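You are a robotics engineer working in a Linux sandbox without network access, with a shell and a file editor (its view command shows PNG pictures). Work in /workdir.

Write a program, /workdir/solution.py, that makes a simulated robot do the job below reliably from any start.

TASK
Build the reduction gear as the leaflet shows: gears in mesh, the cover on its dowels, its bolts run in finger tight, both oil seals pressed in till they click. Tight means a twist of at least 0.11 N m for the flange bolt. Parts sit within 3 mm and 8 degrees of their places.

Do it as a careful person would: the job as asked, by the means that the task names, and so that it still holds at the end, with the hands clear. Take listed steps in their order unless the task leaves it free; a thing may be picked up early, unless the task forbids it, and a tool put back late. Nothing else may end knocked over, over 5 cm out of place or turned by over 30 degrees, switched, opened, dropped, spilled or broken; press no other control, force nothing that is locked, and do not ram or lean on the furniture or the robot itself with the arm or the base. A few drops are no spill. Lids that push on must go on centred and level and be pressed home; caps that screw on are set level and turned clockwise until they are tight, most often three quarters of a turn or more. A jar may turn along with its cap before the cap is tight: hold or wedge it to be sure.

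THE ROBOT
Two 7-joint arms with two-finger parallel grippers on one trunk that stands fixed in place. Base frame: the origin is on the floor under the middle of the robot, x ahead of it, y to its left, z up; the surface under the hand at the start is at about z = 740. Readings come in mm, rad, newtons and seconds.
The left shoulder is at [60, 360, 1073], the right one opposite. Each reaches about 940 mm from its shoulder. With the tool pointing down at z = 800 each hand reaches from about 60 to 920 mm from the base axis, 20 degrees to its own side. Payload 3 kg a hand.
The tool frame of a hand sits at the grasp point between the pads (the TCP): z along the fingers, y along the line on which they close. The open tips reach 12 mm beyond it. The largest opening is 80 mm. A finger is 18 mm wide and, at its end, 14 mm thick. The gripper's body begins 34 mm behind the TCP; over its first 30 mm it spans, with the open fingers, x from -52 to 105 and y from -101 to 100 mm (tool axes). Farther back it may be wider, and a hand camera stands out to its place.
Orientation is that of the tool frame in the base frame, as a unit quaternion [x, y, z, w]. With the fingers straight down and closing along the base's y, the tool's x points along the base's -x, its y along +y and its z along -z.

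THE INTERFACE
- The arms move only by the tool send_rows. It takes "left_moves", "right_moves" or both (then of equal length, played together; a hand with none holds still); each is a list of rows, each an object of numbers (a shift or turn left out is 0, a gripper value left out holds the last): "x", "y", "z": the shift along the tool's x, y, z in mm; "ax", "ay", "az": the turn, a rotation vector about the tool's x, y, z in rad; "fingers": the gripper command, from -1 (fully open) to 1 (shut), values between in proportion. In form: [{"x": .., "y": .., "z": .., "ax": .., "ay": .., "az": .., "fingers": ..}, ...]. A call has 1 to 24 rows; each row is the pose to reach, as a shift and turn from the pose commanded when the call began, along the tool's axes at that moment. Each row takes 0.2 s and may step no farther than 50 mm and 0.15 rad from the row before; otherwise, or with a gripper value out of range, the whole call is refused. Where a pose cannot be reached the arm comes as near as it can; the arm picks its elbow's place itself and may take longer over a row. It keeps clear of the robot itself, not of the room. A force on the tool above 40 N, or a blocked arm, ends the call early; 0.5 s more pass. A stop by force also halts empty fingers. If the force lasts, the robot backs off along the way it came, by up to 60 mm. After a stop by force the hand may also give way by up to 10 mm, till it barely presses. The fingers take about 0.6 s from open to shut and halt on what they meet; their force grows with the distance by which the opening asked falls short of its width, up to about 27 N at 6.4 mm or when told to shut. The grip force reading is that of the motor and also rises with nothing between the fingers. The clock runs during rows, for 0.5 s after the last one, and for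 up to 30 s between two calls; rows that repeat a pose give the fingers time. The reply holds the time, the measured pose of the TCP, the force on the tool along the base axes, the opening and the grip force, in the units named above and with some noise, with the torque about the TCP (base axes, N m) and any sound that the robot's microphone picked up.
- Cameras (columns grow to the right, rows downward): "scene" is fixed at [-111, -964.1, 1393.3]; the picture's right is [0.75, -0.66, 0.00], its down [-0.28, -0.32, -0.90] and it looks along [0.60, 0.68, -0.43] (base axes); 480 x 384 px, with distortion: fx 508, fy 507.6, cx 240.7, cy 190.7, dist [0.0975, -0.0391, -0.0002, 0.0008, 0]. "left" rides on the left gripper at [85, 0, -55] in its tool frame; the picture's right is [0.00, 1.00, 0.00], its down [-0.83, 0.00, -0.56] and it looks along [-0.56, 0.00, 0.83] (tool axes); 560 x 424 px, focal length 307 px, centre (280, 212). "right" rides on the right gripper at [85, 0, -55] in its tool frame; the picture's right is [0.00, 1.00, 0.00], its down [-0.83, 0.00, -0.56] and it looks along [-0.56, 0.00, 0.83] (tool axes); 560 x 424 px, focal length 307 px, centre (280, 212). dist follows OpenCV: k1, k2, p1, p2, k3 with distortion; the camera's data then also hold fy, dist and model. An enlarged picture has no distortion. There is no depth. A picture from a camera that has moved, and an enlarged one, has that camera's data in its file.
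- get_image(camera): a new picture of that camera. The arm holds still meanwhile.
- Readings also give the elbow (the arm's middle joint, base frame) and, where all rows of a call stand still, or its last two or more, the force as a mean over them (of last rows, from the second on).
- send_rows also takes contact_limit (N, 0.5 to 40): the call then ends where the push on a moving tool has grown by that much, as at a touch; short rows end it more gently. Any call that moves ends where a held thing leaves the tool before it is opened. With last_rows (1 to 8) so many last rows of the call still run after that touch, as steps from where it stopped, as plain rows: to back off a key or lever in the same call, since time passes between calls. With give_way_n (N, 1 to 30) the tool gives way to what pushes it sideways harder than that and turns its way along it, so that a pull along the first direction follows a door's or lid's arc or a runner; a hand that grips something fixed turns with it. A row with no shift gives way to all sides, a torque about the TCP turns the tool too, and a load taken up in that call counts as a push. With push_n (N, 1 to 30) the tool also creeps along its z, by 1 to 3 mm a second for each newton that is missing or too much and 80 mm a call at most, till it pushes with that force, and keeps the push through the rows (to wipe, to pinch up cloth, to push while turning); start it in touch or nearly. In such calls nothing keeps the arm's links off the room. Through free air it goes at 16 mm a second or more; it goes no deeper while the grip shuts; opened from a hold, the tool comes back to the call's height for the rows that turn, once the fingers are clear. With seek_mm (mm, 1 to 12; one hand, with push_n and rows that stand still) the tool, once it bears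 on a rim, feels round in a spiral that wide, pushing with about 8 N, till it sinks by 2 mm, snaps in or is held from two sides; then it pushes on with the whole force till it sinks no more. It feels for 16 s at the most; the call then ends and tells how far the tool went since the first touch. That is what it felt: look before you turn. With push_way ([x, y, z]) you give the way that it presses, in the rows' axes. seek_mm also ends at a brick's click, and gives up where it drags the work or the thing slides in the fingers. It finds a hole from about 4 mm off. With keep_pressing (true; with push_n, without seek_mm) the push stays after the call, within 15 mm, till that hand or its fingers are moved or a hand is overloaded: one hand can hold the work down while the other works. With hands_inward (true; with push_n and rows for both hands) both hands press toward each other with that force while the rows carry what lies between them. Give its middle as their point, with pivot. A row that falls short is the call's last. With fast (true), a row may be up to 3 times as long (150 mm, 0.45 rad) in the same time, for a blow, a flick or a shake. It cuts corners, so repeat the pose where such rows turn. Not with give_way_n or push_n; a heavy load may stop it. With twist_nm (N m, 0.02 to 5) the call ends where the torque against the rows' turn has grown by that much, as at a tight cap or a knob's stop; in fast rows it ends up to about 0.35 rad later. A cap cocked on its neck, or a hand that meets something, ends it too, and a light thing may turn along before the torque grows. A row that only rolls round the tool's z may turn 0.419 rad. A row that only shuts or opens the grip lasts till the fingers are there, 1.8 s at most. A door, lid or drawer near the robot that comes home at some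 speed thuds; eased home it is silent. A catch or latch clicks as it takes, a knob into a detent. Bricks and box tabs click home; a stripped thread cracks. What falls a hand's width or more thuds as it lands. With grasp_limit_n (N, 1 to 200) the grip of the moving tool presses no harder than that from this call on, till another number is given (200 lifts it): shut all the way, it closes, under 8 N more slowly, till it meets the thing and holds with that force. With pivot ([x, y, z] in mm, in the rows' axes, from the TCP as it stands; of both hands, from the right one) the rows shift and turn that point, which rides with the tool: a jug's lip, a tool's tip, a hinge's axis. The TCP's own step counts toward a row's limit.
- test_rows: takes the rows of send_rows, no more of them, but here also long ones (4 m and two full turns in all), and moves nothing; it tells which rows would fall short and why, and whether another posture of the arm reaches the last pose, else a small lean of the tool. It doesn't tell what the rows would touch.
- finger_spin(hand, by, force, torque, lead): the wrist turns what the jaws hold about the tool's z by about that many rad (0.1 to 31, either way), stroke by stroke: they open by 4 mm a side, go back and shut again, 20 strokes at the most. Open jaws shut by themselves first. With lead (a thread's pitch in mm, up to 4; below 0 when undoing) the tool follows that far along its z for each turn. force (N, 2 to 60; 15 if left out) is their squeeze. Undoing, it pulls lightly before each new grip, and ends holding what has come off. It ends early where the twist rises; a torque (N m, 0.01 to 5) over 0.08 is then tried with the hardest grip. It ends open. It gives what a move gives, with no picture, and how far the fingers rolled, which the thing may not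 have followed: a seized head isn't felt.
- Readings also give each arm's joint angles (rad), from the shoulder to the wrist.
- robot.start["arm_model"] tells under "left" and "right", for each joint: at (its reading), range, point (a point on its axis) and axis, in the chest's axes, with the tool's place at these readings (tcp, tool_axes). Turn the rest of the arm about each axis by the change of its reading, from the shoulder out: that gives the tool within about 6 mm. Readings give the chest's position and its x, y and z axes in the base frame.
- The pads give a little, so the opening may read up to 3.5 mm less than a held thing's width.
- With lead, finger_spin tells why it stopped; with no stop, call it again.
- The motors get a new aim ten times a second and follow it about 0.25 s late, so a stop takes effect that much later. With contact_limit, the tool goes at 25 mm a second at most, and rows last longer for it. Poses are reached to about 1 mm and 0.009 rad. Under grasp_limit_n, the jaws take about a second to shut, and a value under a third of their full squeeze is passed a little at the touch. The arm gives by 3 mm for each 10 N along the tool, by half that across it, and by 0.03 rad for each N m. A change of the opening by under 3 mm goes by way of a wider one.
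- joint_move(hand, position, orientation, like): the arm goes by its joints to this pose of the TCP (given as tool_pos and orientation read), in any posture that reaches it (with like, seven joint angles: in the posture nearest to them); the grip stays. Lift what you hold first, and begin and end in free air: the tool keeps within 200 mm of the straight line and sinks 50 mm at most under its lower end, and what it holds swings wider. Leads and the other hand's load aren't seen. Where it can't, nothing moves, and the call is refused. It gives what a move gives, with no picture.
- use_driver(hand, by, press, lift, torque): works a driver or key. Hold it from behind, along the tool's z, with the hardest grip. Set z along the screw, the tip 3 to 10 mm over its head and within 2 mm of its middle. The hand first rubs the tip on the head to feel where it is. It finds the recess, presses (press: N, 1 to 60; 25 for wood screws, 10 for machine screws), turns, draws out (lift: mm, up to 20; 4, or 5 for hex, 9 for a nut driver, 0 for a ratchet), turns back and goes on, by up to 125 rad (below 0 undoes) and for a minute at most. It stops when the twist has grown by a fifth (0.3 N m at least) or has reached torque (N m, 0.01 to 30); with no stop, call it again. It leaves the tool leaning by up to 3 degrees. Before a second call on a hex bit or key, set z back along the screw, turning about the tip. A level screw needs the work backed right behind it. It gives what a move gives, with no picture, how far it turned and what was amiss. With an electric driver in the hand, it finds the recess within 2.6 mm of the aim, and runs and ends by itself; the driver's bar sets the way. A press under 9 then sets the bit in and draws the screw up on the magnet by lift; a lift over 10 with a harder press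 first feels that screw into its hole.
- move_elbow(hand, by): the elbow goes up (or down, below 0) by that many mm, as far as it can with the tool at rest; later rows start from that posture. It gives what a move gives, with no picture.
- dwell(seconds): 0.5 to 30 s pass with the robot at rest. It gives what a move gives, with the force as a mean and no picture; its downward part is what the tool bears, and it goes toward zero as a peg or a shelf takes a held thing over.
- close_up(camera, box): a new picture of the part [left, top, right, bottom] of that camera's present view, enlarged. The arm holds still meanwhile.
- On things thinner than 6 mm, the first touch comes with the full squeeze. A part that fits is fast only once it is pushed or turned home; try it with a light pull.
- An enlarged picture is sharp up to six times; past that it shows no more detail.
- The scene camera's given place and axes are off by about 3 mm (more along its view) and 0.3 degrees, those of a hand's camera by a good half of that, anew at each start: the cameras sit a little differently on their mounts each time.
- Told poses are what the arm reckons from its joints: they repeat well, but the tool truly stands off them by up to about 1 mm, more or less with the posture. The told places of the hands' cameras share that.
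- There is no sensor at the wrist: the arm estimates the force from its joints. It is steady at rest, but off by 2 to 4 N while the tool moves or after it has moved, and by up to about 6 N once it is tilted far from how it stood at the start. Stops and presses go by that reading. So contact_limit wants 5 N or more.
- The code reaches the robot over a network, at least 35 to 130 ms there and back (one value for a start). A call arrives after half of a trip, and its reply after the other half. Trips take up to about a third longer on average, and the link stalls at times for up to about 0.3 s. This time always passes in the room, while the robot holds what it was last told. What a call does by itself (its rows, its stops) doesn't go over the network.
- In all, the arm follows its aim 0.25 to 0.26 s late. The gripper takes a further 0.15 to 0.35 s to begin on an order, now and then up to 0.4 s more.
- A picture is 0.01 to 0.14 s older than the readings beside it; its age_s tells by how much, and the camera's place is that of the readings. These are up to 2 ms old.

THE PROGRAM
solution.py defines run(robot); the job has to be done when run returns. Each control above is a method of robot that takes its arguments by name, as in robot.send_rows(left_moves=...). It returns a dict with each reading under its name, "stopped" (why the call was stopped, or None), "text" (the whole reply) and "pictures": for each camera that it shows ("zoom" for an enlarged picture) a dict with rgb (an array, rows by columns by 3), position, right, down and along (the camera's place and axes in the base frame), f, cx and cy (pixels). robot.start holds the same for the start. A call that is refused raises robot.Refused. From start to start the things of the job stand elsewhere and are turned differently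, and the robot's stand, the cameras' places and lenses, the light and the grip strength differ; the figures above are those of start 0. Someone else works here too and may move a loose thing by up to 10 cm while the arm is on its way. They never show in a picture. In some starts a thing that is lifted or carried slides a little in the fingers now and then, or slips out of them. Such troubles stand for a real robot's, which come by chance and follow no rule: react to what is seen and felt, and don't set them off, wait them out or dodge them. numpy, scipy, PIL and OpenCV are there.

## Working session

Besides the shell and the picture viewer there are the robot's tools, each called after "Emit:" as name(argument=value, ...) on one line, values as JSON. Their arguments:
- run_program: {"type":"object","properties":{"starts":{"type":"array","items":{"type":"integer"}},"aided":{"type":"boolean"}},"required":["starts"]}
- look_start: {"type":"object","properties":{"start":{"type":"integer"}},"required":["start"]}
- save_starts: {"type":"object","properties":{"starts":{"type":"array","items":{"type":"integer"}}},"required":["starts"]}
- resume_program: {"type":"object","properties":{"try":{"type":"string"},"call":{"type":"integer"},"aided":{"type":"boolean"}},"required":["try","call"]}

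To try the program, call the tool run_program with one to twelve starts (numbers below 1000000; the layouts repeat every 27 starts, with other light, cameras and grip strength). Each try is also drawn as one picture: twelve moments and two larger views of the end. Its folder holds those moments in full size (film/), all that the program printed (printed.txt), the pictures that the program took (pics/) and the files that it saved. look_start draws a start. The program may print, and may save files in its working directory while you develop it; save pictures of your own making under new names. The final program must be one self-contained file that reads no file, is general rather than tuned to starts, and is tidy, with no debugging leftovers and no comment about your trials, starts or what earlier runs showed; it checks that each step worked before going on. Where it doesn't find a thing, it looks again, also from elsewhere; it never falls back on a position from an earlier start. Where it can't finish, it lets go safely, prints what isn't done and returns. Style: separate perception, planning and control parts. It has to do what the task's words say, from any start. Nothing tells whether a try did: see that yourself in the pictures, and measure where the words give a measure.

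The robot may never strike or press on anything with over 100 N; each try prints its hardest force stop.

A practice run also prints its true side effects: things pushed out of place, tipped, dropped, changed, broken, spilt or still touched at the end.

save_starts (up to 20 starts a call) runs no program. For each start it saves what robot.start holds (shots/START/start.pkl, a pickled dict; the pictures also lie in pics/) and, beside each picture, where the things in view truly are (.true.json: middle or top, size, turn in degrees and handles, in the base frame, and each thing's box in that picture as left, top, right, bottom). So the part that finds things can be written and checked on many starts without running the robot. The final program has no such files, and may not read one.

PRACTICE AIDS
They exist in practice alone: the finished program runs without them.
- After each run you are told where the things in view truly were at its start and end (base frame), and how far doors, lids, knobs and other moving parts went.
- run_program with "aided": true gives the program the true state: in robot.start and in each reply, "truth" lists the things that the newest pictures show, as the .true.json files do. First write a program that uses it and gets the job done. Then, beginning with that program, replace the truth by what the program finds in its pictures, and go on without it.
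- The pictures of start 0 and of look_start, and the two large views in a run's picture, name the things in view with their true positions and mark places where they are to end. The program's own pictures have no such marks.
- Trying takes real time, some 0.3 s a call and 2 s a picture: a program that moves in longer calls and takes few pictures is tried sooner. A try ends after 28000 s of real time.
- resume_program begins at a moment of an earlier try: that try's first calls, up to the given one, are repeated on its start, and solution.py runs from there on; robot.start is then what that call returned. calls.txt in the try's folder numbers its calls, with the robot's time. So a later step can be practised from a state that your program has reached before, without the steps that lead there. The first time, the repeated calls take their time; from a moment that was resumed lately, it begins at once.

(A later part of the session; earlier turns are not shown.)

```bash
cd /workdir && cat src/f_*.py
```

```text
# ======================================================================================
# Planning
# ======================================================================================

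LEFT, RIGHT = 1.0, -1.0
OPEN = 80.0
FINGERS_DOWN = np.diag([-1.0, 1.0, -1.0])
SHOULDER = np.array([60.0, 360.0, 1073.0])
UPPER_ARM, FOREARM, FOREARM_KINK_RAD = 326.6, 392.8, 0.21
WRIST_BACK, WRIST_ASIDE = 207.0, 88.0
EASY_REACH, FULL_REACH = 695.0, 714.0
BODY_BOXES = (((-22, -101, -100), (22, 101, -34)), ((-52, -20, -95), (-22, 20, -55)),
              ((62, -24, -80), (105, 24, -36)), ((22, -14, -105), (80, 14, -68)))
FLAT_ALLOWANCE = 4.0
TRAVEL_CLEARANCE = 14.0


def attitude(azimuth, lean):
    """The tool's rotation with its camera toward the azimuth, and the fingers leaning that way."""
    return about_z(azimuth - 180) @ turn((0, np.radians(lean), 0)) @ FINGERS_DOWN


def azimuth_of(tool, sign):
    """The azimuth as the wrist of that side (1 left, -1 right) is wound up for it."""
    return 60 * sign + wrap(heading(tool[:3, 1]) + 90 - 60 * sign)


def lean_of(tool):
    return float(np.degrees(np.arctan2(tool[2, 0], -tool[2, 2])))


def aimed_at(point, distance, azimuth, lean):
    """The tool pose whose camera has the point in the middle of its picture."""
    rotation = attitude(azimuth, lean)
    return pose(point - rotation @ (CAMERA_MOUNT[:3, 3] + distance * CAMERA_MOUNT[:3, 2]), rotation)


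def resting_pose(sign):
    return pose((620, 410 * sign, TABLE + 200), attitude(15 * sign, 5))


def bearing_from_shoulder(point, sign):
    return heading(point - SHOULDER * (1, sign, 1))


def wrist_place(tool, sign):
    """Where the wrist has to be for that pose, seen from the shoulder."""
    flange = tool[:3, 3] - WRIST_BACK * tool[:3, 2] - SHOULDER * (1, sign, 1)
    return flange - WRIST_ASIDE * unit(flange - (flange @ tool[:3, 2]) * tool[:3, 2])


def stretch(tool, sign):
    return float(np.linalg.norm(wrist_place(tool, sign)))


def wrist_bend(tool, sign):
    """How far the hand is bent away from the forearm's line; below 0 where it is bent backward."""
    wrist = wrist_place(tool, sign)
    length = np.linalg.norm(wrist)
    at_wrist = np.arccos(np.clip((FOREARM ** 2 + length ** 2 - UPPER_ARM ** 2) / (2 * FOREARM * length), -1, 1))
    aside = unit(np.cross(UP, wrist))
    forearm = turn(aside * (at_wrist + FOREARM_KINK_RAD)) @ unit(wrist)
    down, across = tool[:3, 2] @ np.cross(aside, forearm), abs(tool[:3, 2] @ aside)
    bend = np.degrees(np.arccos(np.clip(tool[:3, 2] @ forearm, -1, 1)))
    return float(bend if down > -0.5 * across else -bend)


def within_reach(tool, sign, reach=EASY_REACH + 10):
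    """The pose, drawn toward the shoulder as far as the arm needs."""
    while stretch(tool, sign) > reach:
        tool = shifted(tool, -0.5 * level(bearing_from_shoulder(tool[:3, 3], sign)))
    return tool


def box_skin(low, high, step):
    axes = [np.linspace(a, b, int((b - a) / step) + 2) for a, b in zip(low, high)]
    points = np.stack(np.meshgrid(*axes), axis=-1).reshape(-1, 3)
    return points[((points == low) | (points == high))[:, :2].any(axis=1) | (points[:, 2] == high[2])]


@lru_cache(maxsize=None)
def hand_points(gap):
    return np.vstack([box_skin(*box, 3.5) for box in finger_boxes(gap)] + [box_skin(*box, 6.0) for box in BODY_BOXES])


@lru_cache(maxsize=None)
def part_points(shape):
    rounds = {(block.at[0], block.at[1] + side * (block.half[1] - block.radius), block.radius, z)
              for block in shape.blocks for side in (-1, 1) for z in (0, block.top)}
    return np.vstack([ring_edge((x, y), radius, z)[::3, :3] for x, y, radius, z in sorted(rounds)])


@dataclass(eq=False)
class Thing:
    """A part or a piece of furniture, where it is believed to be. A stray one is not known to
    stand where it was laid out: it may rest on anything, at any tilt. misses holds the poses of
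    the tool in which it could not be taken."""
    kind: object
    frame: np.ndarray
    rack: object = None
    stray: bool = False
    misses: list = field(default_factory=list)

    @property
    def foot(self):
        return self.frame[:3, 3]

    @property
    def middle(self):
        return apply(self.frame, self.kind.middle)

    def room(self):
        """The blocks that it takes up, and their frame."""
        if not lies(self.frame):
            return self.kind.blocks, self.frame
        run, rise = np.hypot(*self.frame[:2, 2]), self.frame[2, 2]
        blocks = [Block((run * (high - low) / 2, wide * radius), 0, tall * radius + max(rise * low, rise * high), (run * (low + high) / 2, 0))
                  for radius, low, high in self.kind.sections for wide, tall in ((1.0, 0.5), (0.6, 1.0))]
        return blocks, upright(self.foot, heading(self.frame[:3, 2]))

    def doubt(self, tool):
        """The cost of trying again much as in a miss."""
        return sum(60 * np.exp(-np.sum((turn_of(step[:3, :3]) / 0.4) ** 2 + (step[:3, 3] / 4) ** 2))
                   for step in (inverse(miss) @ tool for miss in self.misses))


class Scene:
    """All that stands on the table, as room to keep out of. The heights of the table and of the
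    furniture are known well, so they may count as lower by an allowance."""

    def __init__(self, things):
        self.blocks = [(block, frame, inverse(frame), isinstance(thing.kind, Furniture))
                       for thing in things for blocks, frame in [thing.room()] for block in blocks]
        self.corners = np.reshape([apply(frame, corners_of(*block.bounds)) for block, frame, *_ in self.blocks], (-1, 8, 3))
        self.low, self.high = self.corners.min(axis=1), self.corners.max(axis=1)

    def clearance(self, points, enough, allowance=FLAT_ALLOWANCE, table=True):
        """The least distance of the points from anything, up to enough."""
        low, high = points.min(axis=0) - enough, points.max(axis=0) + enough
        least = min(enough, points[:, 2].min() - TABLE + allowance) if table else enough
        for index in np.flatnonzero((self.high > low).all(axis=1) & (self.low < high)[:, :2].all(axis=1)):
            block, _, to_block, flat = self.blocks[index]
            near = points[points[:, 2] < self.high[index, 2] + least] + flat * allowance * UP
            least = block.distance(apply(to_block, near)).min(initial=least)
        return float(least)

    def tops(self):
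        """A fine grid of the places onto which something may fall."""
        points = np.stack(np.meshgrid(np.arange(510, 1000, 2.0), np.arange(-640, 640, 2.0), TABLE), axis=-1).reshape(-1, 3)
        for (block, _, to_block, _), top in zip(self.blocks, self.high[:, 2]):
            points[(block.outside(apply(to_block, points)[:, :2]) < 0) & (points[:, 2] < top), 2] = top
        return points[points[:, 2] < TABLE + 100]

    def raised(self, tool, points, clearance):
        """The pose, lifted till the points, which ride with it, are that clear of everything."""
        while self.clearance(apply(tool, points), clearance) < clearance:
            tool = shifted(tool, 4 * UP)
        return tool

    def strain(self, tool, gap, sign):
        """How awkward the pose is for the arm and how tight for the hand; infinite if it won't do."""
        reach = stretch(tool, sign)
        swivel = sign * (azimuth_of(tool, sign) - bearing_from_shoulder(tool[:3, 3], sign))
        if reach > FULL_REACH or not -32 < swivel < 205 or tool[2, 2] > -0.5:
            return np.inf
        points, bend = apply(tool, hand_points(gap)), wrist_bend(tool, sign)
        room = self.clearance(points, 7.0) if bend > -27 else 0.0
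        if room < 1.0 or (room < FLAT_ALLOWANCE and self.clearance(points, 1.0, allowance=1.5) < 1.0):
            return np.inf
        across = max(-sign * tool[1, 3], 0)
        return ((7 - room) ** 2 + (max(reach - EASY_REACH, 0) / 4) ** 2 + (min(bend - 5, 0) / 4) ** 2
                + ((swivel - 15) / 45) ** 2 + (across / 50) ** 2)

    def route(self, start, goal, points, sign, floor):
        """Poses that lead up from start, over all that is in the way, and down to goal. On the way
        the points, which ride with the tool, stay above the height floor."""
        ends = np.array([(*tool[:2, 3], azimuth_of(tool, sign), lean_of(tool)) for tool in (start, goal)])
        count = int(np.abs((ends[1] - ends[0]) / (12, 12, 6, 6)).max()) + 2
        way = [pose((x, y, 0), attitude(azimuth, lean)) for x, y, azimuth, lean in np.linspace(*ends, count)]
        height = max(start[2, 3], goal[2, 3], floor - apply(way[0], points)[:, 2].min())
        for tool in way:
            height = self.raised(shifted(tool, height * UP), points[::2], TRAVEL_CLEARANCE)[2, 3]
        legs = int(np.abs(ends[1, 2:] - ends[0, 2:]).max() / 45) + 1
        tops = [start, *(way[leg * count // legs] for leg in range(1, legs)), goal]
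        return [within_reach(shifted(tool, (height - tool[2, 3]) * UP), sign, FULL_REACH) for tool in tops] + [goal]


@dataclass(frozen=True)
class Grip:
    """How the fingers hold a part, told as if it stood upright: their lean, the height of their
    lowest point over its foot, how far ahead of the TCP its axis is, and its width there. Flats or
    teeth ask for azimuths of phase plus a multiple of pitch, counted from the part's yaw. They
    come to the part wider than it by spare; to let go they open by slack, with the part higher than
    usual by early."""
    lean: float
    height: float
    ahead: float
    width: float
    phase: float = 0.0
    pitch: float = 6.0
    spare: float = 9.0
    slack: float = 4.0
    early: float = 0.0
    roll: float = 0.0

    @property
    def along(self):
        """The height of the TCP over the part's foot."""
        return self.height + tip_reach(self.lean)

    @property
    def opening(self):
        return float(min(self.width + self.spare, OPEN))

    @property
    def loose(self):
        return float(self.width + self.slack)

    def tool(self, frame, azimuth):
        local = pose(self.along * UP - self.ahead * level(azimuth), attitude(azimuth, self.lean))
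        return pose(frame[:3, 3], swing(UP, frame[:3, 2])) @ local

    def azimuths(self, frame):
        """A lying part can be taken only from its upper side, or aside of that by roll."""
        if lies(frame):
            return wrap(heading(frame[:3, 2]) + 180 * (self.lean < 0) + span(self.roll, 11))
        return wrap(yaw_of(frame) + self.phase + np.arange(0, 359.9, self.pitch))


def tip_reach(lean):
    """How far below the TCP the lowest corner of the fingertips is at that lean."""
    return 12 * np.cos(np.radians(lean)) + 9 * abs(np.sin(np.radians(lean)))


def side_grip(lean, at, width, sink, **options):
    """A grip across a lying part, at that distance from its foot, with the lowest corner of the
    fingertips below its axis by sink."""
    side, slant = np.sign(lean), abs(abs(lean) - 90)
    along = at - 4 * side * np.sin(np.radians(slant))
    return Grip(lean, along - tip_reach(lean), side * (tip_reach(slant) - sink), width, **options)


@dataclass
class Move:
    """A way to bring a part to the pose target: the arm, the grip and the tool's pose to pick it.
    A detour ends on the table; a shove has no grip, and starts with the shut fingers at pick."""
    strain: float
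    part: Thing
    sign: float
    grip: Grip
    pick: np.ndarray
    target: np.ndarray
    detour: bool = False


def ways_to_pick(scene, parts, grip, sign, limit):
    """Each way to take one of the parts with that grip: its strain, the part, the azimuth and the tool's pose."""
    tools = [(part, azimuth, grip.tool(part.frame, azimuth)) for part in parts for azimuth in grip.azimuths(part.frame)]
    ways = [(scene.strain(tool, grip.opening, sign) + part.doubt(tool), part, azimuth, tool) for part, azimuth, tool in tools]
    return [way for way in ways if way[0] < limit]


def plan_move(things, parts, foot, yaws, grips, signs, limit):
    """The least awkward way to stand one of the parts at foot, or None. yaws holds the yaws that
    it may have there and the cost of each, or is None where any will do; limit is for the pick."""
    here, circle, best = Scene(things), span(180, 4), None
    for (rank, grip), sign in product(enumerate(grips), signs):
        if best is not None and best.strain < 3 * rank + 4:
            break
        picks = ways_to_pick(here, parts, grip, sign, limit)
        end = upright(foot + grip.early * UP, 0 if yaws is None else yaws[0][0])
        there = Scene([thing for thing in things if [thing] != parts] + [Thing(parts[0].kind, end)])
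        strains = [min(there.strain(grip.tool(end, azimuth), grip.loose + 2, sign), 1e4) for azimuth in circle if picks]
        for strain, part, azimuth, tool in picks:
            free = yaws is None or lies(part.frame)
            places, costs = (circle, 0.0) if free else (wrap(azimuth + yaws[0] - yaw_of(part.frame)), yaws[1])
            totals = strain + np.interp(places, circle, strains) + costs + 3 * rank
            if totals.min() < (200 if best is None else best.strain):
                target = grip.tool(end, places[totals.argmin()]) @ inverse(tool) @ part.frame
                best = Move(totals.min(), part, sign, grip, tool, target)
    return best


def free_stops(things, part, twists):
    """Poses in which the part could rest on the table, well clear of all else; the nearest first."""
    scene, shape = Scene([thing for thing in things if thing is not part]), part.kind
    places = [np.array([x, y, TABLE]) for x in range(610, 836, 45) for y in range(-405, 406, 45)]
    for place, twist in product(sorted(places, key=lambda place: apart(place, part.foot)), twists):
        stop = shape.resting(place, upright(place, twist) @ part.frame)
        if scene.clearance(apply(stop, part_points(shape)), 24, table=False) == 24:
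            yield stop


def plan_detour(things, part, grips, serves, signs):
    """A move of the part to a place on the table, or None; serves tells whether it is of use there."""
    others, here = [thing for thing in things if thing is not part], Scene(things)
    picks = [(strain + cost, sign, grip, tool) for (cost, grip), sign in product(grips, signs)
             for strain, _, _, tool in ways_to_pick(here, [part], grip, sign, 120)]
    picks = sorted(picks, key=lambda pick: pick[0])[:20]
    twists = sorted(span(180, 20)[1:] if lies(part.frame) else span(50, 25), key=abs)
    for stop in islice(free_stops(things, part, twists), len(picks) and 30 * len(twists)):
        there, change = Scene(others + [Thing(part.kind, stop)]), stop @ inverse(part.frame)
        moves = [Move(strain + there.strain(change @ tool, grip.loose + 2, sign), part, sign, grip, tool, stop, True)
                 for strain, sign, grip, tool in picks if strain < picks[0][0] + 20]
        best = min(moves, key=lambda move: move.strain)
        if best.strain < picks[0][0] + 50 and serves(others, Thing(part.kind, stop)):
            return best
    return None


def plan_shove(things, part, grips, signs):
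    """A level push that gets the part to where one of the grips has room, or None."""
    shape, others = part.kind, [thing for thing in things if thing is not part]
    here, around, own = Scene(things), Scene(others), Scene([part])
    core = apply(part.frame, shape.rough.body)
    floor = part.middle[2] - (shape.radius if lies(part.frame) else shape.height / 2)
    room = min(around.clearance(core, 2, table=False), 2) - 0.5

    def starts(angle, sign):
        for quarter, lean, aside, rise in product(range(4), (5, 20, 35), (0, -7, 7), (2, 5, 9)):
            tips = Grip(lean, floor + rise - part.middle[2], 12 * np.sin(np.radians(lean)), 0)
            tool = tips.tool(pose(part.middle + aside * level(angle + 90)), angle + 90 * quarter)
            while (gap := own.clearance(apply(tool, hand_points(0)), 4, table=False)) < 3.9:
                tool = shifted(tool, -max(4 - gap, 1) * level(angle))
            yield here.strain(tool, 0, sign) + part.doubt(tool) + abs(aside) + rise, sign, tool

    def serves(moved):
        there = Scene(others + [moved])
        return any(ways_to_pick(there, [moved], grip, sign, 50) for cost, grip in grips if cost < 10 for sign in (LEFT, RIGHT))

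    fallback = None
    for length, angle in product((16, 32, 48, 64), heading(part.frame[:3, 2]) + np.arange(0, 360, 30)):
        steps = [share * length * level(angle) for share in (0.25, 0.5, 0.75, 1)]
        moved = Thing(shape, shifted(part.frame, steps[-1]))
        if not 570 < moved.middle[0] < max(part.middle[0], 850) or any(around.clearance(core + step, 2, table=False) < room for step in steps):
            continue
        useful = serves(moved)
        if useful or fallback is None or length <= 32:
            ways = sorted((start for sign in signs for start in starts(angle, sign) if start[0] < 90), key=lambda start: start[0])
            moves = (Move(strain, part, sign, None, tool, moved.frame) for strain, sign, tool in ways
                     if all(around.strain(shifted(tool, step + 4 * level(angle)), 0, sign) < 90 for step in steps))
            move = next(moves, None)
            if move and useful:
                return move
            fallback = move or fallback
    return fallback


def mesh_error(mate, shape, foot, yaws):
    """How far, in degrees of a tooth's pitch of 360, a wheel at foot is out of mesh with its mate."""
    toward = heading(mate.foot - foot)
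    return wrap(TEETH[shape] * (toward - yaws) + TEETH[mate.kind] * (toward + 180 - yaw_of(mate.frame)) - 180)


def plan_stance(things, feet, grips, gap, sweep=(0.0,)):
    """The least awkward arm, grip and azimuth for work on a fitted part, or None. The hand must
    have room with the part's foot at each of the feet, and turned by each angle of the sweep."""
    scene, circle, best, least = Scene(things), span(180, 5)[1:], None, np.inf
    for (rank, grip), sign in product(enumerate(grips), (LEFT, RIGHT)):
        strains = np.max([[scene.strain(grip.tool(pose(foot), azimuth), gap, sign) for azimuth in circle]
                          for foot in feet], axis=0)
        worst = np.max([np.roll(strains, -round(angle / 5)) for angle in sweep], axis=0) + 3 * rank
        if worst.min() < least:
            best, least = (sign, grip, circle[worst.argmin()]), worst.min()
    return best


# ======================================================================================
# Planning: the leaflet
# ======================================================================================

@dataclass
class Seat:
    """A part's place in the gear, and how it gets there. The heights are those of the part's foot
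    over the base's face: where it comes to rest, where the hand lets go, and where it first meets
    its seat. guide names the fitted part that leads it there, and mate the one whose teeth it meets."""
    name: str
    shape: Shape
    at: tuple
    home: float
    release: float
    entry: float
    guide: str = None
    mate: str = None


FLOOR = -POCKET_DEPTH
LONG_TOP, SHORT_TOP = FLOOR + OUTPUT_SHAFT.height, FLOOR + SHORT_PINION.height
BOLT_TIGHT, BOLT_PITCH = -6.0, 1.25
SEATS = [
    *[Seat(f"lower {axis} bearing", BEARING, AXES[axis], FLOOR, -3, 0) for axis in ("middle", "output", "input")],
    *[Seat(f"{hole} dowel", DOWEL, at, -14, -10, 0) for hole, at in DOWEL_HOLES.items()],
    Seat("middle shaft", SHORT_PINION, AXES["middle"], FLOOR, -4, 5, "lower middle bearing"),
    Seat("output shaft", OUTPUT_SHAFT, AXES["output"], FLOOR, -4, 5, "lower output bearing"),
    Seat("lower gear", GEAR, AXES["output"], 7.5, 14.5, LONG_TOP, "output shaft", "middle shaft"),
    Seat("upper gear", GEAR, AXES["middle"], 22.5, 25.5, SHORT_TOP, "middle shaft"),
    Seat("sleeve", SLEEVE, AXES["output"], 22.5, 37.5, LONG_TOP, "output shaft"),
    Seat("input shaft", LONG_PINION, AXES["input"], FLOOR, -4, 7, "lower input bearing", "upper gear"),
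    Seat("upper middle bearing", BEARING, AXES["middle"], 37.5, 41.5, SHORT_TOP, "middle shaft"),
    *[Seat(f"upper {axis} bearing", BEARING, AXES[axis], 37.5, 47.5, LONG_TOP, f"{axis} shaft") for axis in ("output", "input")],
    Seat("cover", COVER, AXES["middle"], 0, 1, LONG_TOP),
    *[Seat(f"{hole} bolt", BOLT, at, 0, 0.5, 52, "cover") for hole, at in BOLT_HOLES.items()],
    *[Seat(f"{axis} seal", SEAL, AXES[axis], 56.5, 61.5, LONG_TOP, f"{axis} shaft") for axis in ("output", "input")],
]
NEEDED = Counter(seat.shape for seat in SEATS)

GRIPS = {
    BEARING: [Grip(lean, 4, 0, 32) for lean in (15, 22)],
    DOWEL: [Grip(lean, 14, -2, 8) for lean in (18, 26)],
    SHORT_PINION: [Grip(lean, 41, -2, 12) for lean in (16, 24)],
    OUTPUT_SHAFT: [Grip(lean, 62, 0, 12) for lean in (16, 24)],
    LONG_PINION: [Grip(lean, 62, 0, 12) for lean in (16, 24)],
    GEAR: [Grip(lean, 2, ahead, 55.3, 90 + 180 / GEAR_TEETH, 360 / GEAR_TEETH)
           for lean, ahead in ((22, 0), (32, 4), (38, 5), (44, 5))],
    SLEEVE: [Grip(lean, height, 0, 17.8) for lean, height in ((20, 4), (30, 4), (20, 7), (28, 7))],
    COVER: [Grip(lean, height, 0, 28) for lean, height in ((20, 57), (26, 57), (20, 60), (26, 62))],
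    BOLT: [Grip(lean, 61.5, 0, 13, 90, 60) for lean in (10, 20, 28)],
    SEAL: [Grip(lean, 4, 0, 26) for lean in (15, 25)],
}
# For a lying part: where along it the fingers may take it, with its width there.
SIDE_HOLDS = {
    DOWEL: ((14, 8), (21, 8), (7, 8)),
    SHORT_PINION: ((48.5, 12), (18.5, 27), (0, 12)),
    OUTPUT_SHAFT: ((36, 12), (55, 12), (76, 12)),
    LONG_PINION: ((54, 12), (76, 12), (16, 16.2), (33.5, 27)),
    SLEEVE: ((7.5, 17.8),),
    BOLT: ((42, 7.4), (26, 7.4), (10, 7.4)),
}
# Grips so aslant from the side of a lying part's head that the hand can tip it upright.
RAISING_GRIPS = {
    DOWEL: side_grip(-40, 21, 8, 4.2, early=5),
    SHORT_PINION: side_grip(-40, 48.5, 12, 5.5, spare=13),
    OUTPUT_SHAFT: side_grip(-40, 74, 12, 5.5),
    LONG_PINION: side_grip(-40, 74, 12, 5.5),
    SLEEVE: side_grip(-40, 7.5, 17.8, 7, early=10),
    BOLT: side_grip(-40, 43, 7.4, 6, spare=19, slack=15, early=36),
}


def grips_to_shift(part):
    """The grips that will do to put the part elsewhere on the table, each with a cost."""
    if lies(part.frame):
        return [(2 * rank + cost + 2 * (9 - spare) + roll / 3, side_grip(lean, at, width, sink, spare=spare, roll=roll))
                for rank, (at, width) in enumerate(SIDE_HOLDS[part.kind]) for sink, cost in ((4, 0), (1.5, 18))
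                for lean in (-86, 94, -76, 104, -65, 115, -52, 128) for spare, roll in ((9, 0), (5, 0), (7, 22))]
    plain = GRIPS[part.kind]
    others = [replace(plain[0], lean=lean, height=plain[0].height + rise, spare=spare)
              for rise, spare, lean in product((0, 2), (9, 5), (5, 20, 35, 50, -15))]
    return [(rank / 2, grip) for rank, grip in enumerate(plain + others)]


def seat_yaws(seat, base, fitted):
    """The yaws that the part may have in its seat, with the cost of each; None if any will do."""
    if seat.shape is COVER:
        return np.array([yaw_of(base)]), np.zeros(1)
    if seat.shape is not GEAR and seat.mate is None:
        return None
    yaws = np.arange(0, 360, 0.25)
    costs = np.zeros(len(yaws))
    if seat.shape is GEAR:
        guide = fitted[seat.guide]
        costs += (wrap(yaws - yaw_of(guide.frame) - HEX_CORNER[guide.kind], 60) / 0.8) ** 2
    if seat.mate is not None:
        costs += (mesh_error(fitted[seat.mate], seat.shape, apply(base, (*seat.at, 0)), yaws) / 10) ** 2
    return yaws[costs < 30], costs[costs < 30]


def plan_step(things, loose, parts, foot, yaws, signs=(LEFT, RIGHT)):
    """The next move toward having one of the parts at foot, or None: straight there if that can be
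    done, else to a handier place first. Failing that, a loose thing in the way is put aside, or
    the part is pushed into the open."""
    def direct(things, parts, signs=(LEFT, RIGHT), limit=None):
        if lies(parts[0].frame):
            return plan_move(things, parts, foot, yaws, [RAISING_GRIPS[parts[0].kind]], signs, limit or 22)
        return plan_move(things, parts, foot, yaws, GRIPS[parts[0].kind], signs, limit or 60)

    def handy(others, stop):
        return direct(others + [stop], [stop], limit=16) is not None

    def out_of_the_way(others, stop):
        return min(apart(stop.foot, part.foot) for part in parts) > 200 and direct(others + [stop], parts) is not None

    move = direct(things, parts, signs)
    for part in parts:
        move = move or plan_detour(things, part, grips_to_shift(part), handy, signs)
    move = move or direct(things, parts, signs, 120)
    if move is None and parts[0].stray:
        move = plan_detour(things, parts[0], grips_to_shift(parts[0]), lambda _, stop: apart(stop.foot, parts[0].foot) > 40, signs)
    for other in loose:
        near = other not in parts and any(apart(other.foot, part.foot) < 200 for part in parts)
        if move is None and near and direct([thing for thing in things if thing is not other], parts):
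            move = plan_detour(things, other, grips_to_shift(other), out_of_the_way, signs)
    return move or plan_shove(things, parts[0], grips_to_shift(parts[0]), signs)
```

```bash
cd /workdir && cat dev/hook.py dev/x_full.py dev/x_drop.py dev/go.sh dev/build.sh dev/last.sh dev/ed.py dev/lib.py; ls dev runs
```

```text
# ---------------- development hook (not part of the final program) ----------------
import sys, pickle, os, time, traceback, io
from PIL import Image
np.set_printoptions(precision=2, suppress=True, linewidth=170)
class DEV: n = 0; t = 0; pic = 0; base = np.eye(4); last_rows = 0; tests = False; verbose = True
class Spy:
    def __init__(s, robot):
        s._r = robot; s.Refused = robot.Refused; s.start = robot.start; DEV.t = robot.start['time_s']
    def __getattr__(s, name):
        f = getattr(s._r, name)
        def call(**kw):
            rep = f(**kw); DEV.n += 1; DEV.t = rep.get('time_s', DEV.t)
            if name == 'send_rows': DEV.last_rows = DEV.n
            extra = [l for l in rep['text'].split('\n') if l and not l.startswith(('left_', 'right_', 'chest', 'time_s')) and 'joints allow' not in l]
            if name not in ('close_up', 'get_image') and (rep.get('stopped') or extra) and (name != 'test_rows' or DEV.tests):
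                
                msg = ' | '.join(extra).replace('; the commanded pose now lies on the row\'s line, as far along as the tool got', '').replace('the force on the tool changed by as much as was asked', 'touch')
                if not (name == 'send_rows' and msg.endswith('touch') and len(extra) == 1): print(f'    [{DEV.n} {name} t={DEV.t}]', msg[:500])
            return rep
        return call
def keep(view, name):
    pickle.dump({k: v for k, v in dict(view.__dict__, _slopes={}, _maps={}).items() if k not in ('tones', 'free_pixels')}, open(name + '.pkl', 'wb'))
def rel(frame):
    f = inverse(DEV.base) @ frame
    return f'{f[:3,3]} yaw {yaw_of(f):.1f} tilt {np.degrees(f[:2,2])}'
def draw(view, shape, frame, others, name):
    im = np.clip(255 * (view.rgb / 255.) ** .8, 0, 255).astype(np.uint8)
    P, D = visible_edges(view, shape, frame, others)
    if len(P):
        o = apply(frame, P); u = view.project(o); off, su = view.nearest_edges(u, view.normals(o, D @ frame[:3, :3].T), 2)
        for p, s in zip(u, su * np.exp(-(off / 2) ** 2)): cv2.circle(im, tuple(int(a) for a in np.round(p * 16)), 12, (0, 255, 0) if s > .4 else (255, 0, 0), -1, cv2.LINE_AA, 4)
    Image.fromarray(im).save(name + '.jpg', quality=88)
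_depth = [0]
def _logged(f, kind):
    def g(views, shape, *a, **k):
        _depth[0] += 1
        try: fit = f(views, shape, *a, **k)
        finally: _depth[0] -= 1
        if _depth[0] == 0 and shape is not BASE or (_depth[0] == 0 and DEV.base[2, 3]):
            view = views if kind in ('held', 'standing', 'seated', 'bolt') else views[-1]
            frame = view.tool @ fit.frame if kind == 'held' else fit.frame
            others = k.get('others', next((x for x in a if isinstance(x, list) and x and isinstance(x[0], tuple)), ()))
            name = f'v{DEV.n:04d}_{DEV.pic}'; DEV.pic += 1
            draw(view, shape, frame, others, name); keep(view, name)
            if kind == 'stray': keep(views[0], name + 'a'); draw(views[0], shape, frame, (), name + 'a'); print('     middle', apply(frame, shape.middle), 'axis', frame[:3, 2])
            if kind == 'held':
                d = view.tool @ a[0]; az = view.tool[:3, 1]; A = np.array([np.cross(az, UP), az, UP]); p = UP * a[1]
                print(f'  {name} held {shape.name} {fit.score:.2f} moved {A @ (apply(frame, p) - apply(d, p))} turned {np.degrees(A @ turn_of(frame[:3,:3] @ d[:3,:3].T))} gap {view.gap}')
            else: print(f'  {name} {kind} {shape.name} {fit.score:.2f} {rel(frame)}')
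        return fit
    return g
refine, best_fit, fit_standing, fit_held = _logged(refine, 'refine'), _logged(best_fit, 'best'), _logged(fit_standing, 'standing'), _logged(fit_held, 'held')
fit_seated, fit_stray = _logged(fit_seated, 'seated'), _logged(fit_stray, 'stray')
_fb = _logged(lambda view, shape, frame, others, f=fit_bolt: f(view, frame, others), 'bolt')
fit_bolt = lambda view, frame, others: _fb(view, BOLT, frame, others)
def _quiet(f):
    def g(*a, **k):
        _depth[0] += 1
        try: return f(*a, **k)
        finally: _depth[0] -= 1
    return g
match_flats = _quiet(match_flats)
_fs = _quiet(find_strays)
def find_strays(views, shape, tops):
    for k, v in enumerate(views): keep(v, f'search{DEV.n:04d}_{k}')
    t = time.time(); r = _fs(views, shape, tops)
    print('  strays', round(time.time() - t), 's', ' | '.join(f'{f.score:.2f} {apply(f.frame, shape.middle).round(0)} t{tilt_of(f.frame):.0f}' for f in r[:5]))
    return r
_move, _gap, _read = Hand.move, Hand.set_gap, Hand.read
def _r(self, reply, *a, **k):
    self.reply = reply; self.force = np.array(reply[self.side + '_ft_force']); return _read(self, reply, *a, **k)
def _m(self, *goals, **k):
    r = _move(self, *goals, **k)
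    e = self.tool[:3, 3] - goals[-1][:3, 3]
    if DEV.verbose and 'contact_limit' not in k and (r or np.linalg.norm(e) > 4):
        print(f'  {DEV.n} move {self.side} z {self.tool[2,3]-DEV.base[2,3]:.1f} err {e} F {self.force} gap {self.gap} j {np.array(self.joints)}', {a: b for a, b in k.items() if a not in ('step', 'rest', 'gap')})
    if k.get('rest') == 0 and self.gap > 12.5: print(f'  {DEV.n} stroke gap {self.gap} T {self.reply[self.side+"_torque"]}')
    return r
def _g(self, gap, *a, **k):
    _gap(self, gap, *a, **k)
    if DEV.verbose and a != (BOLT_GRIP_N,): print(f'  {DEV.n} gap {gap} -> {self.gap} gf {self.reply[self.side+"_gripper_force"]} F {self.force}')
_lower, _push = Hand.lower, Hand.push_down
def _l(self, goal, *a, **k):
    r = _lower(self, goal, *a, **k)
    if DEV.verbose: print(f'  {DEV.n} lower err {self.tool[:3,3]-goal[:3,3]} F {self.force}' + (f' j {np.array(self.joints)} bend {wrist_bend(self.tool, self.sign):.0f}' if not 0 < lean_of(self.tool) < 30 or self.joints[5] < 0.1 else ''))
    return r
def _pd(self, f):
    p = self.place.copy(); _push(self, f); print(f'  {DEV.n} push went {self.place - p} z {self.place[2] - self.base[2,3]:.1f} F {self.force}')
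Hand.move, Hand.set_gap, Hand.lower, Hand.read, Hand.push_down = _m, _g, _l, _r, _pd
KINDS = {k.name: k for k in list(globals().values()) if isinstance(k, (Shape, Furniture))}
class Pk(pickle.Pickler):
    def persistent_id(s, o): return o.name if isinstance(o, (Shape, Furniture)) else None
class Unpk(pickle.Unpickler):
    def persistent_load(s, name): return KINDS[name]
def dump(job, name):
    hand = job.hands[LEFT]; hand.robot.dwell(seconds=0.5)
    things = job.things
    st = dict(n=DEV.n, things=[dict(t.__dict__) for t in things], fitted={k: things.index(t) for k, t in job.fitted.items() if t in things}, base=job.base,
              hands={s: (h.correction, h.base) for s, h in job.hands.items()})
    with open(name + '.state', 'wb') as f: Pk(f).dump(st)
    print('STATE', name, 'call', DEV.n, 't', DEV.t, 'wall', round(time.time() - T0))
def restore(job, path):
    st = Unpk(open(path, 'rb')).load(); DEV.n = st['n']
    job.things = [Thing(**t) for t in st['things']]; job.fitted = {k.replace('short pinion', 'middle').replace('long pinion', 'input'): job.things[i] for k, i in st['fitted'].items()}
    job.base = DEV.base = st['base']; job.sounds += ['snap'] * sum('seal' in k for k in job.fitted)
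    for s, h in job.hands.items(): h.correction, h.base = st['hands'][s]
def begin(robot):
    global T0; T0 = time.time()
    sys.stdout = open('log.txt', 'w', buffering=1)
    return Spy(robot)
_pick = Bench.pick
def _p(self, hand, move):
    DEV.base = hand.base
    pl = move.target @ inverse(move.part.frame) @ move.pick
    print(f'  plan {hand.side} {move.part.kind.name} strain {move.strain:.1f} lean {move.grip.lean} pick {azimuth_of(move.pick, hand.sign):.0f} place {azimuth_of(pl, hand.sign):.0f}', f'DETOUR to {move.target[:3,3]}' if move.detour else '')
    return _pick(self, hand, move)
Bench.pick = _p
def joints(h): return np.array(h.reply[h.side + '_joint angles'])

_sw = Hand.swing_to
def _s(self, goal):
    a = joints(self); _sw(self, goal); print('  straighten', a, joints(self))
Hand.swing_to = _s
_run, _survey, _mount = run, Bench.survey, Job.mount
def _sv(job):
    if STATE: return restore(job, STATE)
    _survey(job); DEV.base = job.base
    for h in job.hands.values(): print(h.side, h.correction[:3, 3], turn_of(h.correction[:3, :3]) * 1000, h.base[:3, 3], round(yaw_of(h.base), 2))
    print('; '.join(f'{t.kind.name} {t.foot[0]:.0f},{t.foot[1]:.0f},{yaw_of(t.frame):.0f}' for t in job.things))
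    dump(job, 's00')
def _mt(job, seat):
    i = SEATS.index(seat)
    if seat.name in job.fitted or i in SKIP or i >= STOP: return
    print('==', seat.name); _mount(job, seat); dump(job, f's{i+1:02d}')
Bench.survey, Job.mount = _sv, _mt
def run(robot):
    robot = begin(robot)
    try: _run(robot)
    except Exception: traceback.print_exc(file=sys.stdout)
    print('END call', DEV.n, 't', DEV.t, 'wall', round(time.time() - T0))

import json
def drop_on_way(job, hand, seat, move, row):
    load = hand.load
    goal = upright(apply(hand.base, (*seat.at, seat.entry + HOVER)), yaw_of(move.target)) @ inverse(load.held)
    scene = Scene(job.things); points = np.vstack([hand_points(round(hand.gap)), load.points])
    goal = within_reach(scene.raised(goal, points, 8), hand.sign, FULL_REACH)
    way = scene.route(hand.tool, goal, points, hand.sign, TABLE + 25)
    frames = hand.rows_through(way, 30); row = min(row, len(frames) - 3); frames = frames[:row + 3]
    steps = [inverse(hand.aim) @ f for f in frames]
    rows = [dict(zip(ROW_KEYS, map(float, [*s[:3, 3], *turn_of(s[:3, :3])]))) for s in steps]
    for r in rows[row:]: r['fingers'] = float(1 - (load.grip.width + 14) / 40)
    hand.load = None
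    hand.read(hand.call('send_rows', **{hand.side + '_moves': rows}))
    print('DROPPED', load.shape.name, 'row', row, 'of', len(hand.rows_through(way, 30)), 'from', move.part.foot, 'near', hand.place)
    hand.nudge(60 * UP)
def run(robot):
    robot = begin(robot); rng = np.random.default_rng(int(abs(robot.start['left_tool_pos'][0] * 10)))
    try:
        job = Job(robot); job.survey(); DEV.verbose = False
        for i in DROPS:
            seat = replace(SEATS[i], mate=None)
            try:
                parts = job.loose(seat.shape)
                yaws = None if seat.shape is not COVER else seat_yaws(seat, job.base, {})
                plan = lambda parts, signs=(1, -1): plan_move(job.things, parts, apply(job.base, (*seat.at, seat.release + 10)), yaws, GRIPS[seat.shape], signs, 300)
                move = plan(parts)
                if move is None: print('no plan', seat.name); continue
                hand = job.call_on(move.sign); job.inspect(hand, move); move = plan([move.part], [hand.sign])
                job.pick(hand, move); drop_on_way(job, hand, seat, move, rng.integers(4, 12))
            except Trouble as t:
                print('TROUBLE', seat.name, t); job.free_hand(hand)
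        dump(job, 'dropped'); seen = {}
        def note(rep):
            for t in rep.get('truth', []): seen[t['name'], tuple(t['centre'])] = t
        oc = Hand.call
        def c(self, control, **k):
            rep = oc(self, control, **k)
            if control == 'get_image': note(rep)
            return rep
        Hand.call = c
        for sign in (1, -1):
            hand = job.call_on(sign); views = job.sweep(hand)
            job.face(hand, job.base[:3, 3], 210, 0); views.append(hand.look())
            for k, v in enumerate(views): keep(v, f'sweep{hand.side}_{k}')
        json.dump(list(seen.values()), open('truth.json', 'w'))
        job.withdraw()
    except Exception: traceback.print_exc(file=sys.stdout)
    print('END call', DEV.n, 't', DEV.t, 'wall', round(time.time() - T0))
#!/bin/bash
# go.sh STATE STOP [experiment]
cd /workdir; if [ "$1" = "-" ]; then S=None; else S="'/workdir/runs/$1.state'"; fi
echo "STATE=$S;STOP=$2;SKIP=[$SKIP]" > /tmp/opts.py; dev/build.sh /tmp/opts.py dev/x_full.py ${@:3}
#!/bin/bash
# build.sh [experiment.py]
cd /workdir
if [ -z "$1" ]; then cat src/[a-y]_*.py > solution.py; else cat src/[a-y]_*.py dev/hook.py "$@" > solution.py; fi
python -c "import ast;ast.parse(open('solution.py').read())" && wc -l solution.py
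#!/bin/bash
cd /workdir; d=$(ls -d runs/* | tail -1); [ -n "$2" ] && d=$(ls -d runs/$2* | tail -1); echo $d; cut -c1-${1:-260} $d/log.txt
def sub(f,a,b,n=1):
    f='/workdir/src/'+f if '/' not in f else f
    s=open(f).read(); assert a in s,(f,a); open(f,'w').write(s.replace(a,b,n))
def between(f,a,b,new):
    f='/workdir/src/'+f if '/' not in f else f
    s=open(f).read(); i=s.index(a); j=s.index(b,i+1) if b else len(s); open(f,'w').write(s[:i]+new+s[j:])
import sys,glob,pickle,json,os
_src=''.join(open(f).read() for f in sorted(glob.glob('/workdir/src/[a-y]_*.py')))
exec(compile(_src,'all','exec'))
from PIL import Image
np.set_printoptions(precision=2,suppress=True,linewidth=170)
def corr(dl):
    dl=np.array(dl,float);return pose(dl[:3],turn(-dl[3:]/1000))
ML=corr([-0.91,-1.57,0.8,-0.11,-0.92,3.06]);MR=corr([-1.01,-0.2,-0.12,-0.43,-1.48,3.71])
def loadpic(f):
    if f.endswith('.pkl'): return pickle.load(open(f,'rb'))
    d=json.load(open(f[:-4]+'.json'));d['rgb']=np.array(Image.open(f).convert('RGB'));return d
def overlay(view,shape,frame,others=(),sc=1.0,crop=False,text=None):
    im=np.clip(255*(view.rgb/255.)**.8,0,255).astype(np.uint8)
    im=cv2.resize(im,None,fx=sc,fy=sc,interpolation=cv2.INTER_CUBIC)
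    P,D=visible_edges(view,shape,frame,others)
    if len(P):
        o=apply(frame,P);u=view.project(o);off,su=view.nearest_edges(u,view.normals(o,D@frame[:3,:3].T),2)
        u=(u+.5)*sc-.5
        for p,s in zip(u,su*np.exp(-(off/2)**2)): cv2.circle(im,tuple(int(a) for a in np.round(p*16)),12,(0,255,0) if s>.4 else (255,0,0),-1,cv2.LINE_AA,4)
        if crop:
            a=np.maximum(u.min(0)-20,0).astype(int);b=(u.max(0)+20).astype(int);im=im[a[1]:b[1],a[0]:b[0]].copy()
    if text: cv2.putText(im,text,(3,13),0,0.45,(255,255,0),1)
    return im
def sheet(ims,out,W=1900):
    rows=[[]];w=0
    for i in ims:
        if w+i.shape[1]>W and rows[-1]: rows.append([]);w=0
        rows[-1].append(i);w+=i.shape[1]
    H=[max(i.shape[0] for i in r) for r in rows];M=np.zeros((sum(H),max(sum(i.shape[1] for i in r) for r in rows),3),np.uint8);y=0
    for r,h in zip(rows,H):
        x=0
        for i in r: M[y:y+i.shape[0],x:x+i.shape[1]]=i;x+=i.shape[1]
        y+=h
    Image.fromarray(M).save(out)
def loadview(f,M=None):
    v=View.__new__(View);v.__dict__=pickle.load(open(f,'rb'))
    if M is not None: v.camera=v.told@M
    return v
def label(im,t):
    im=im.copy();cv2.putText(im,t,(3,13),0,0.45,(255,255,0),1);return im
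def truth(st): return json.load(open(f'/workdir/shots/{st}/pics/000_scene.true.json'))['things']
KINDS = {k.name: k for k in list(globals().values()) if isinstance(k, (Shape, Furniture))}
class Unpk(pickle.Unpickler):
    def persistent_load(s, name): return KINDS[name]
def loadstate(name):
    st = Unpk(open(f'/workdir/runs/{name}.state', 'rb')).load()
    st['things'] = [Thing(**t) for t in st['things']]; st['fitted'] = {k: st['things'][i] for k, i in st['fitted'].items()}
    return st
dev:
a.png
b.png
base.py
base2.py
build.sh
cal.pkl
ed.py
geo.py
go.sh
hook.py
last.sh
lib.py
m0.png
m1.png
m2.png
m_base.py
m_cal.py
m_leaf.py
m_mount.py
m_rack.py
m_side.py
m_side2.py
m_side3.py
m_starts.py
mont.py
montage.py
t_cal.py
t_cover.py
t_dims.py
t_fit.py
t_knob.py
t_lying.py
t_names.py
t_plan.py
t_stance.py
t_stray.py
t_survey.py
t_tone.py
t_tone2.py
t_tone3.py
x_drop.py
x_full.py
x_lag.py
x_post.py
x_run.py
x_stat.py
x_survey.py

runs:
002_start1
003_start0
004_start0
005_start0
006_start0
007_start0
008_start0
008_start1
008_start2
009_start0
010_start0
010_start3
010_start4
010_start5
010_start6
010_start7
011_start0
012_start0
013_start0
014_start0
015_start0
016_start0
017_start0
018_start0
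019_start0
020_start0
021_start6
022_start0
023_start0
024_start0
025_start0
026_start0
027_start27
027_start28
027_start29
027_start30
027_start31
027_start32
027_start33
027_start34
028_start35
028_start36
028_start38
028_start39
028_start40
```

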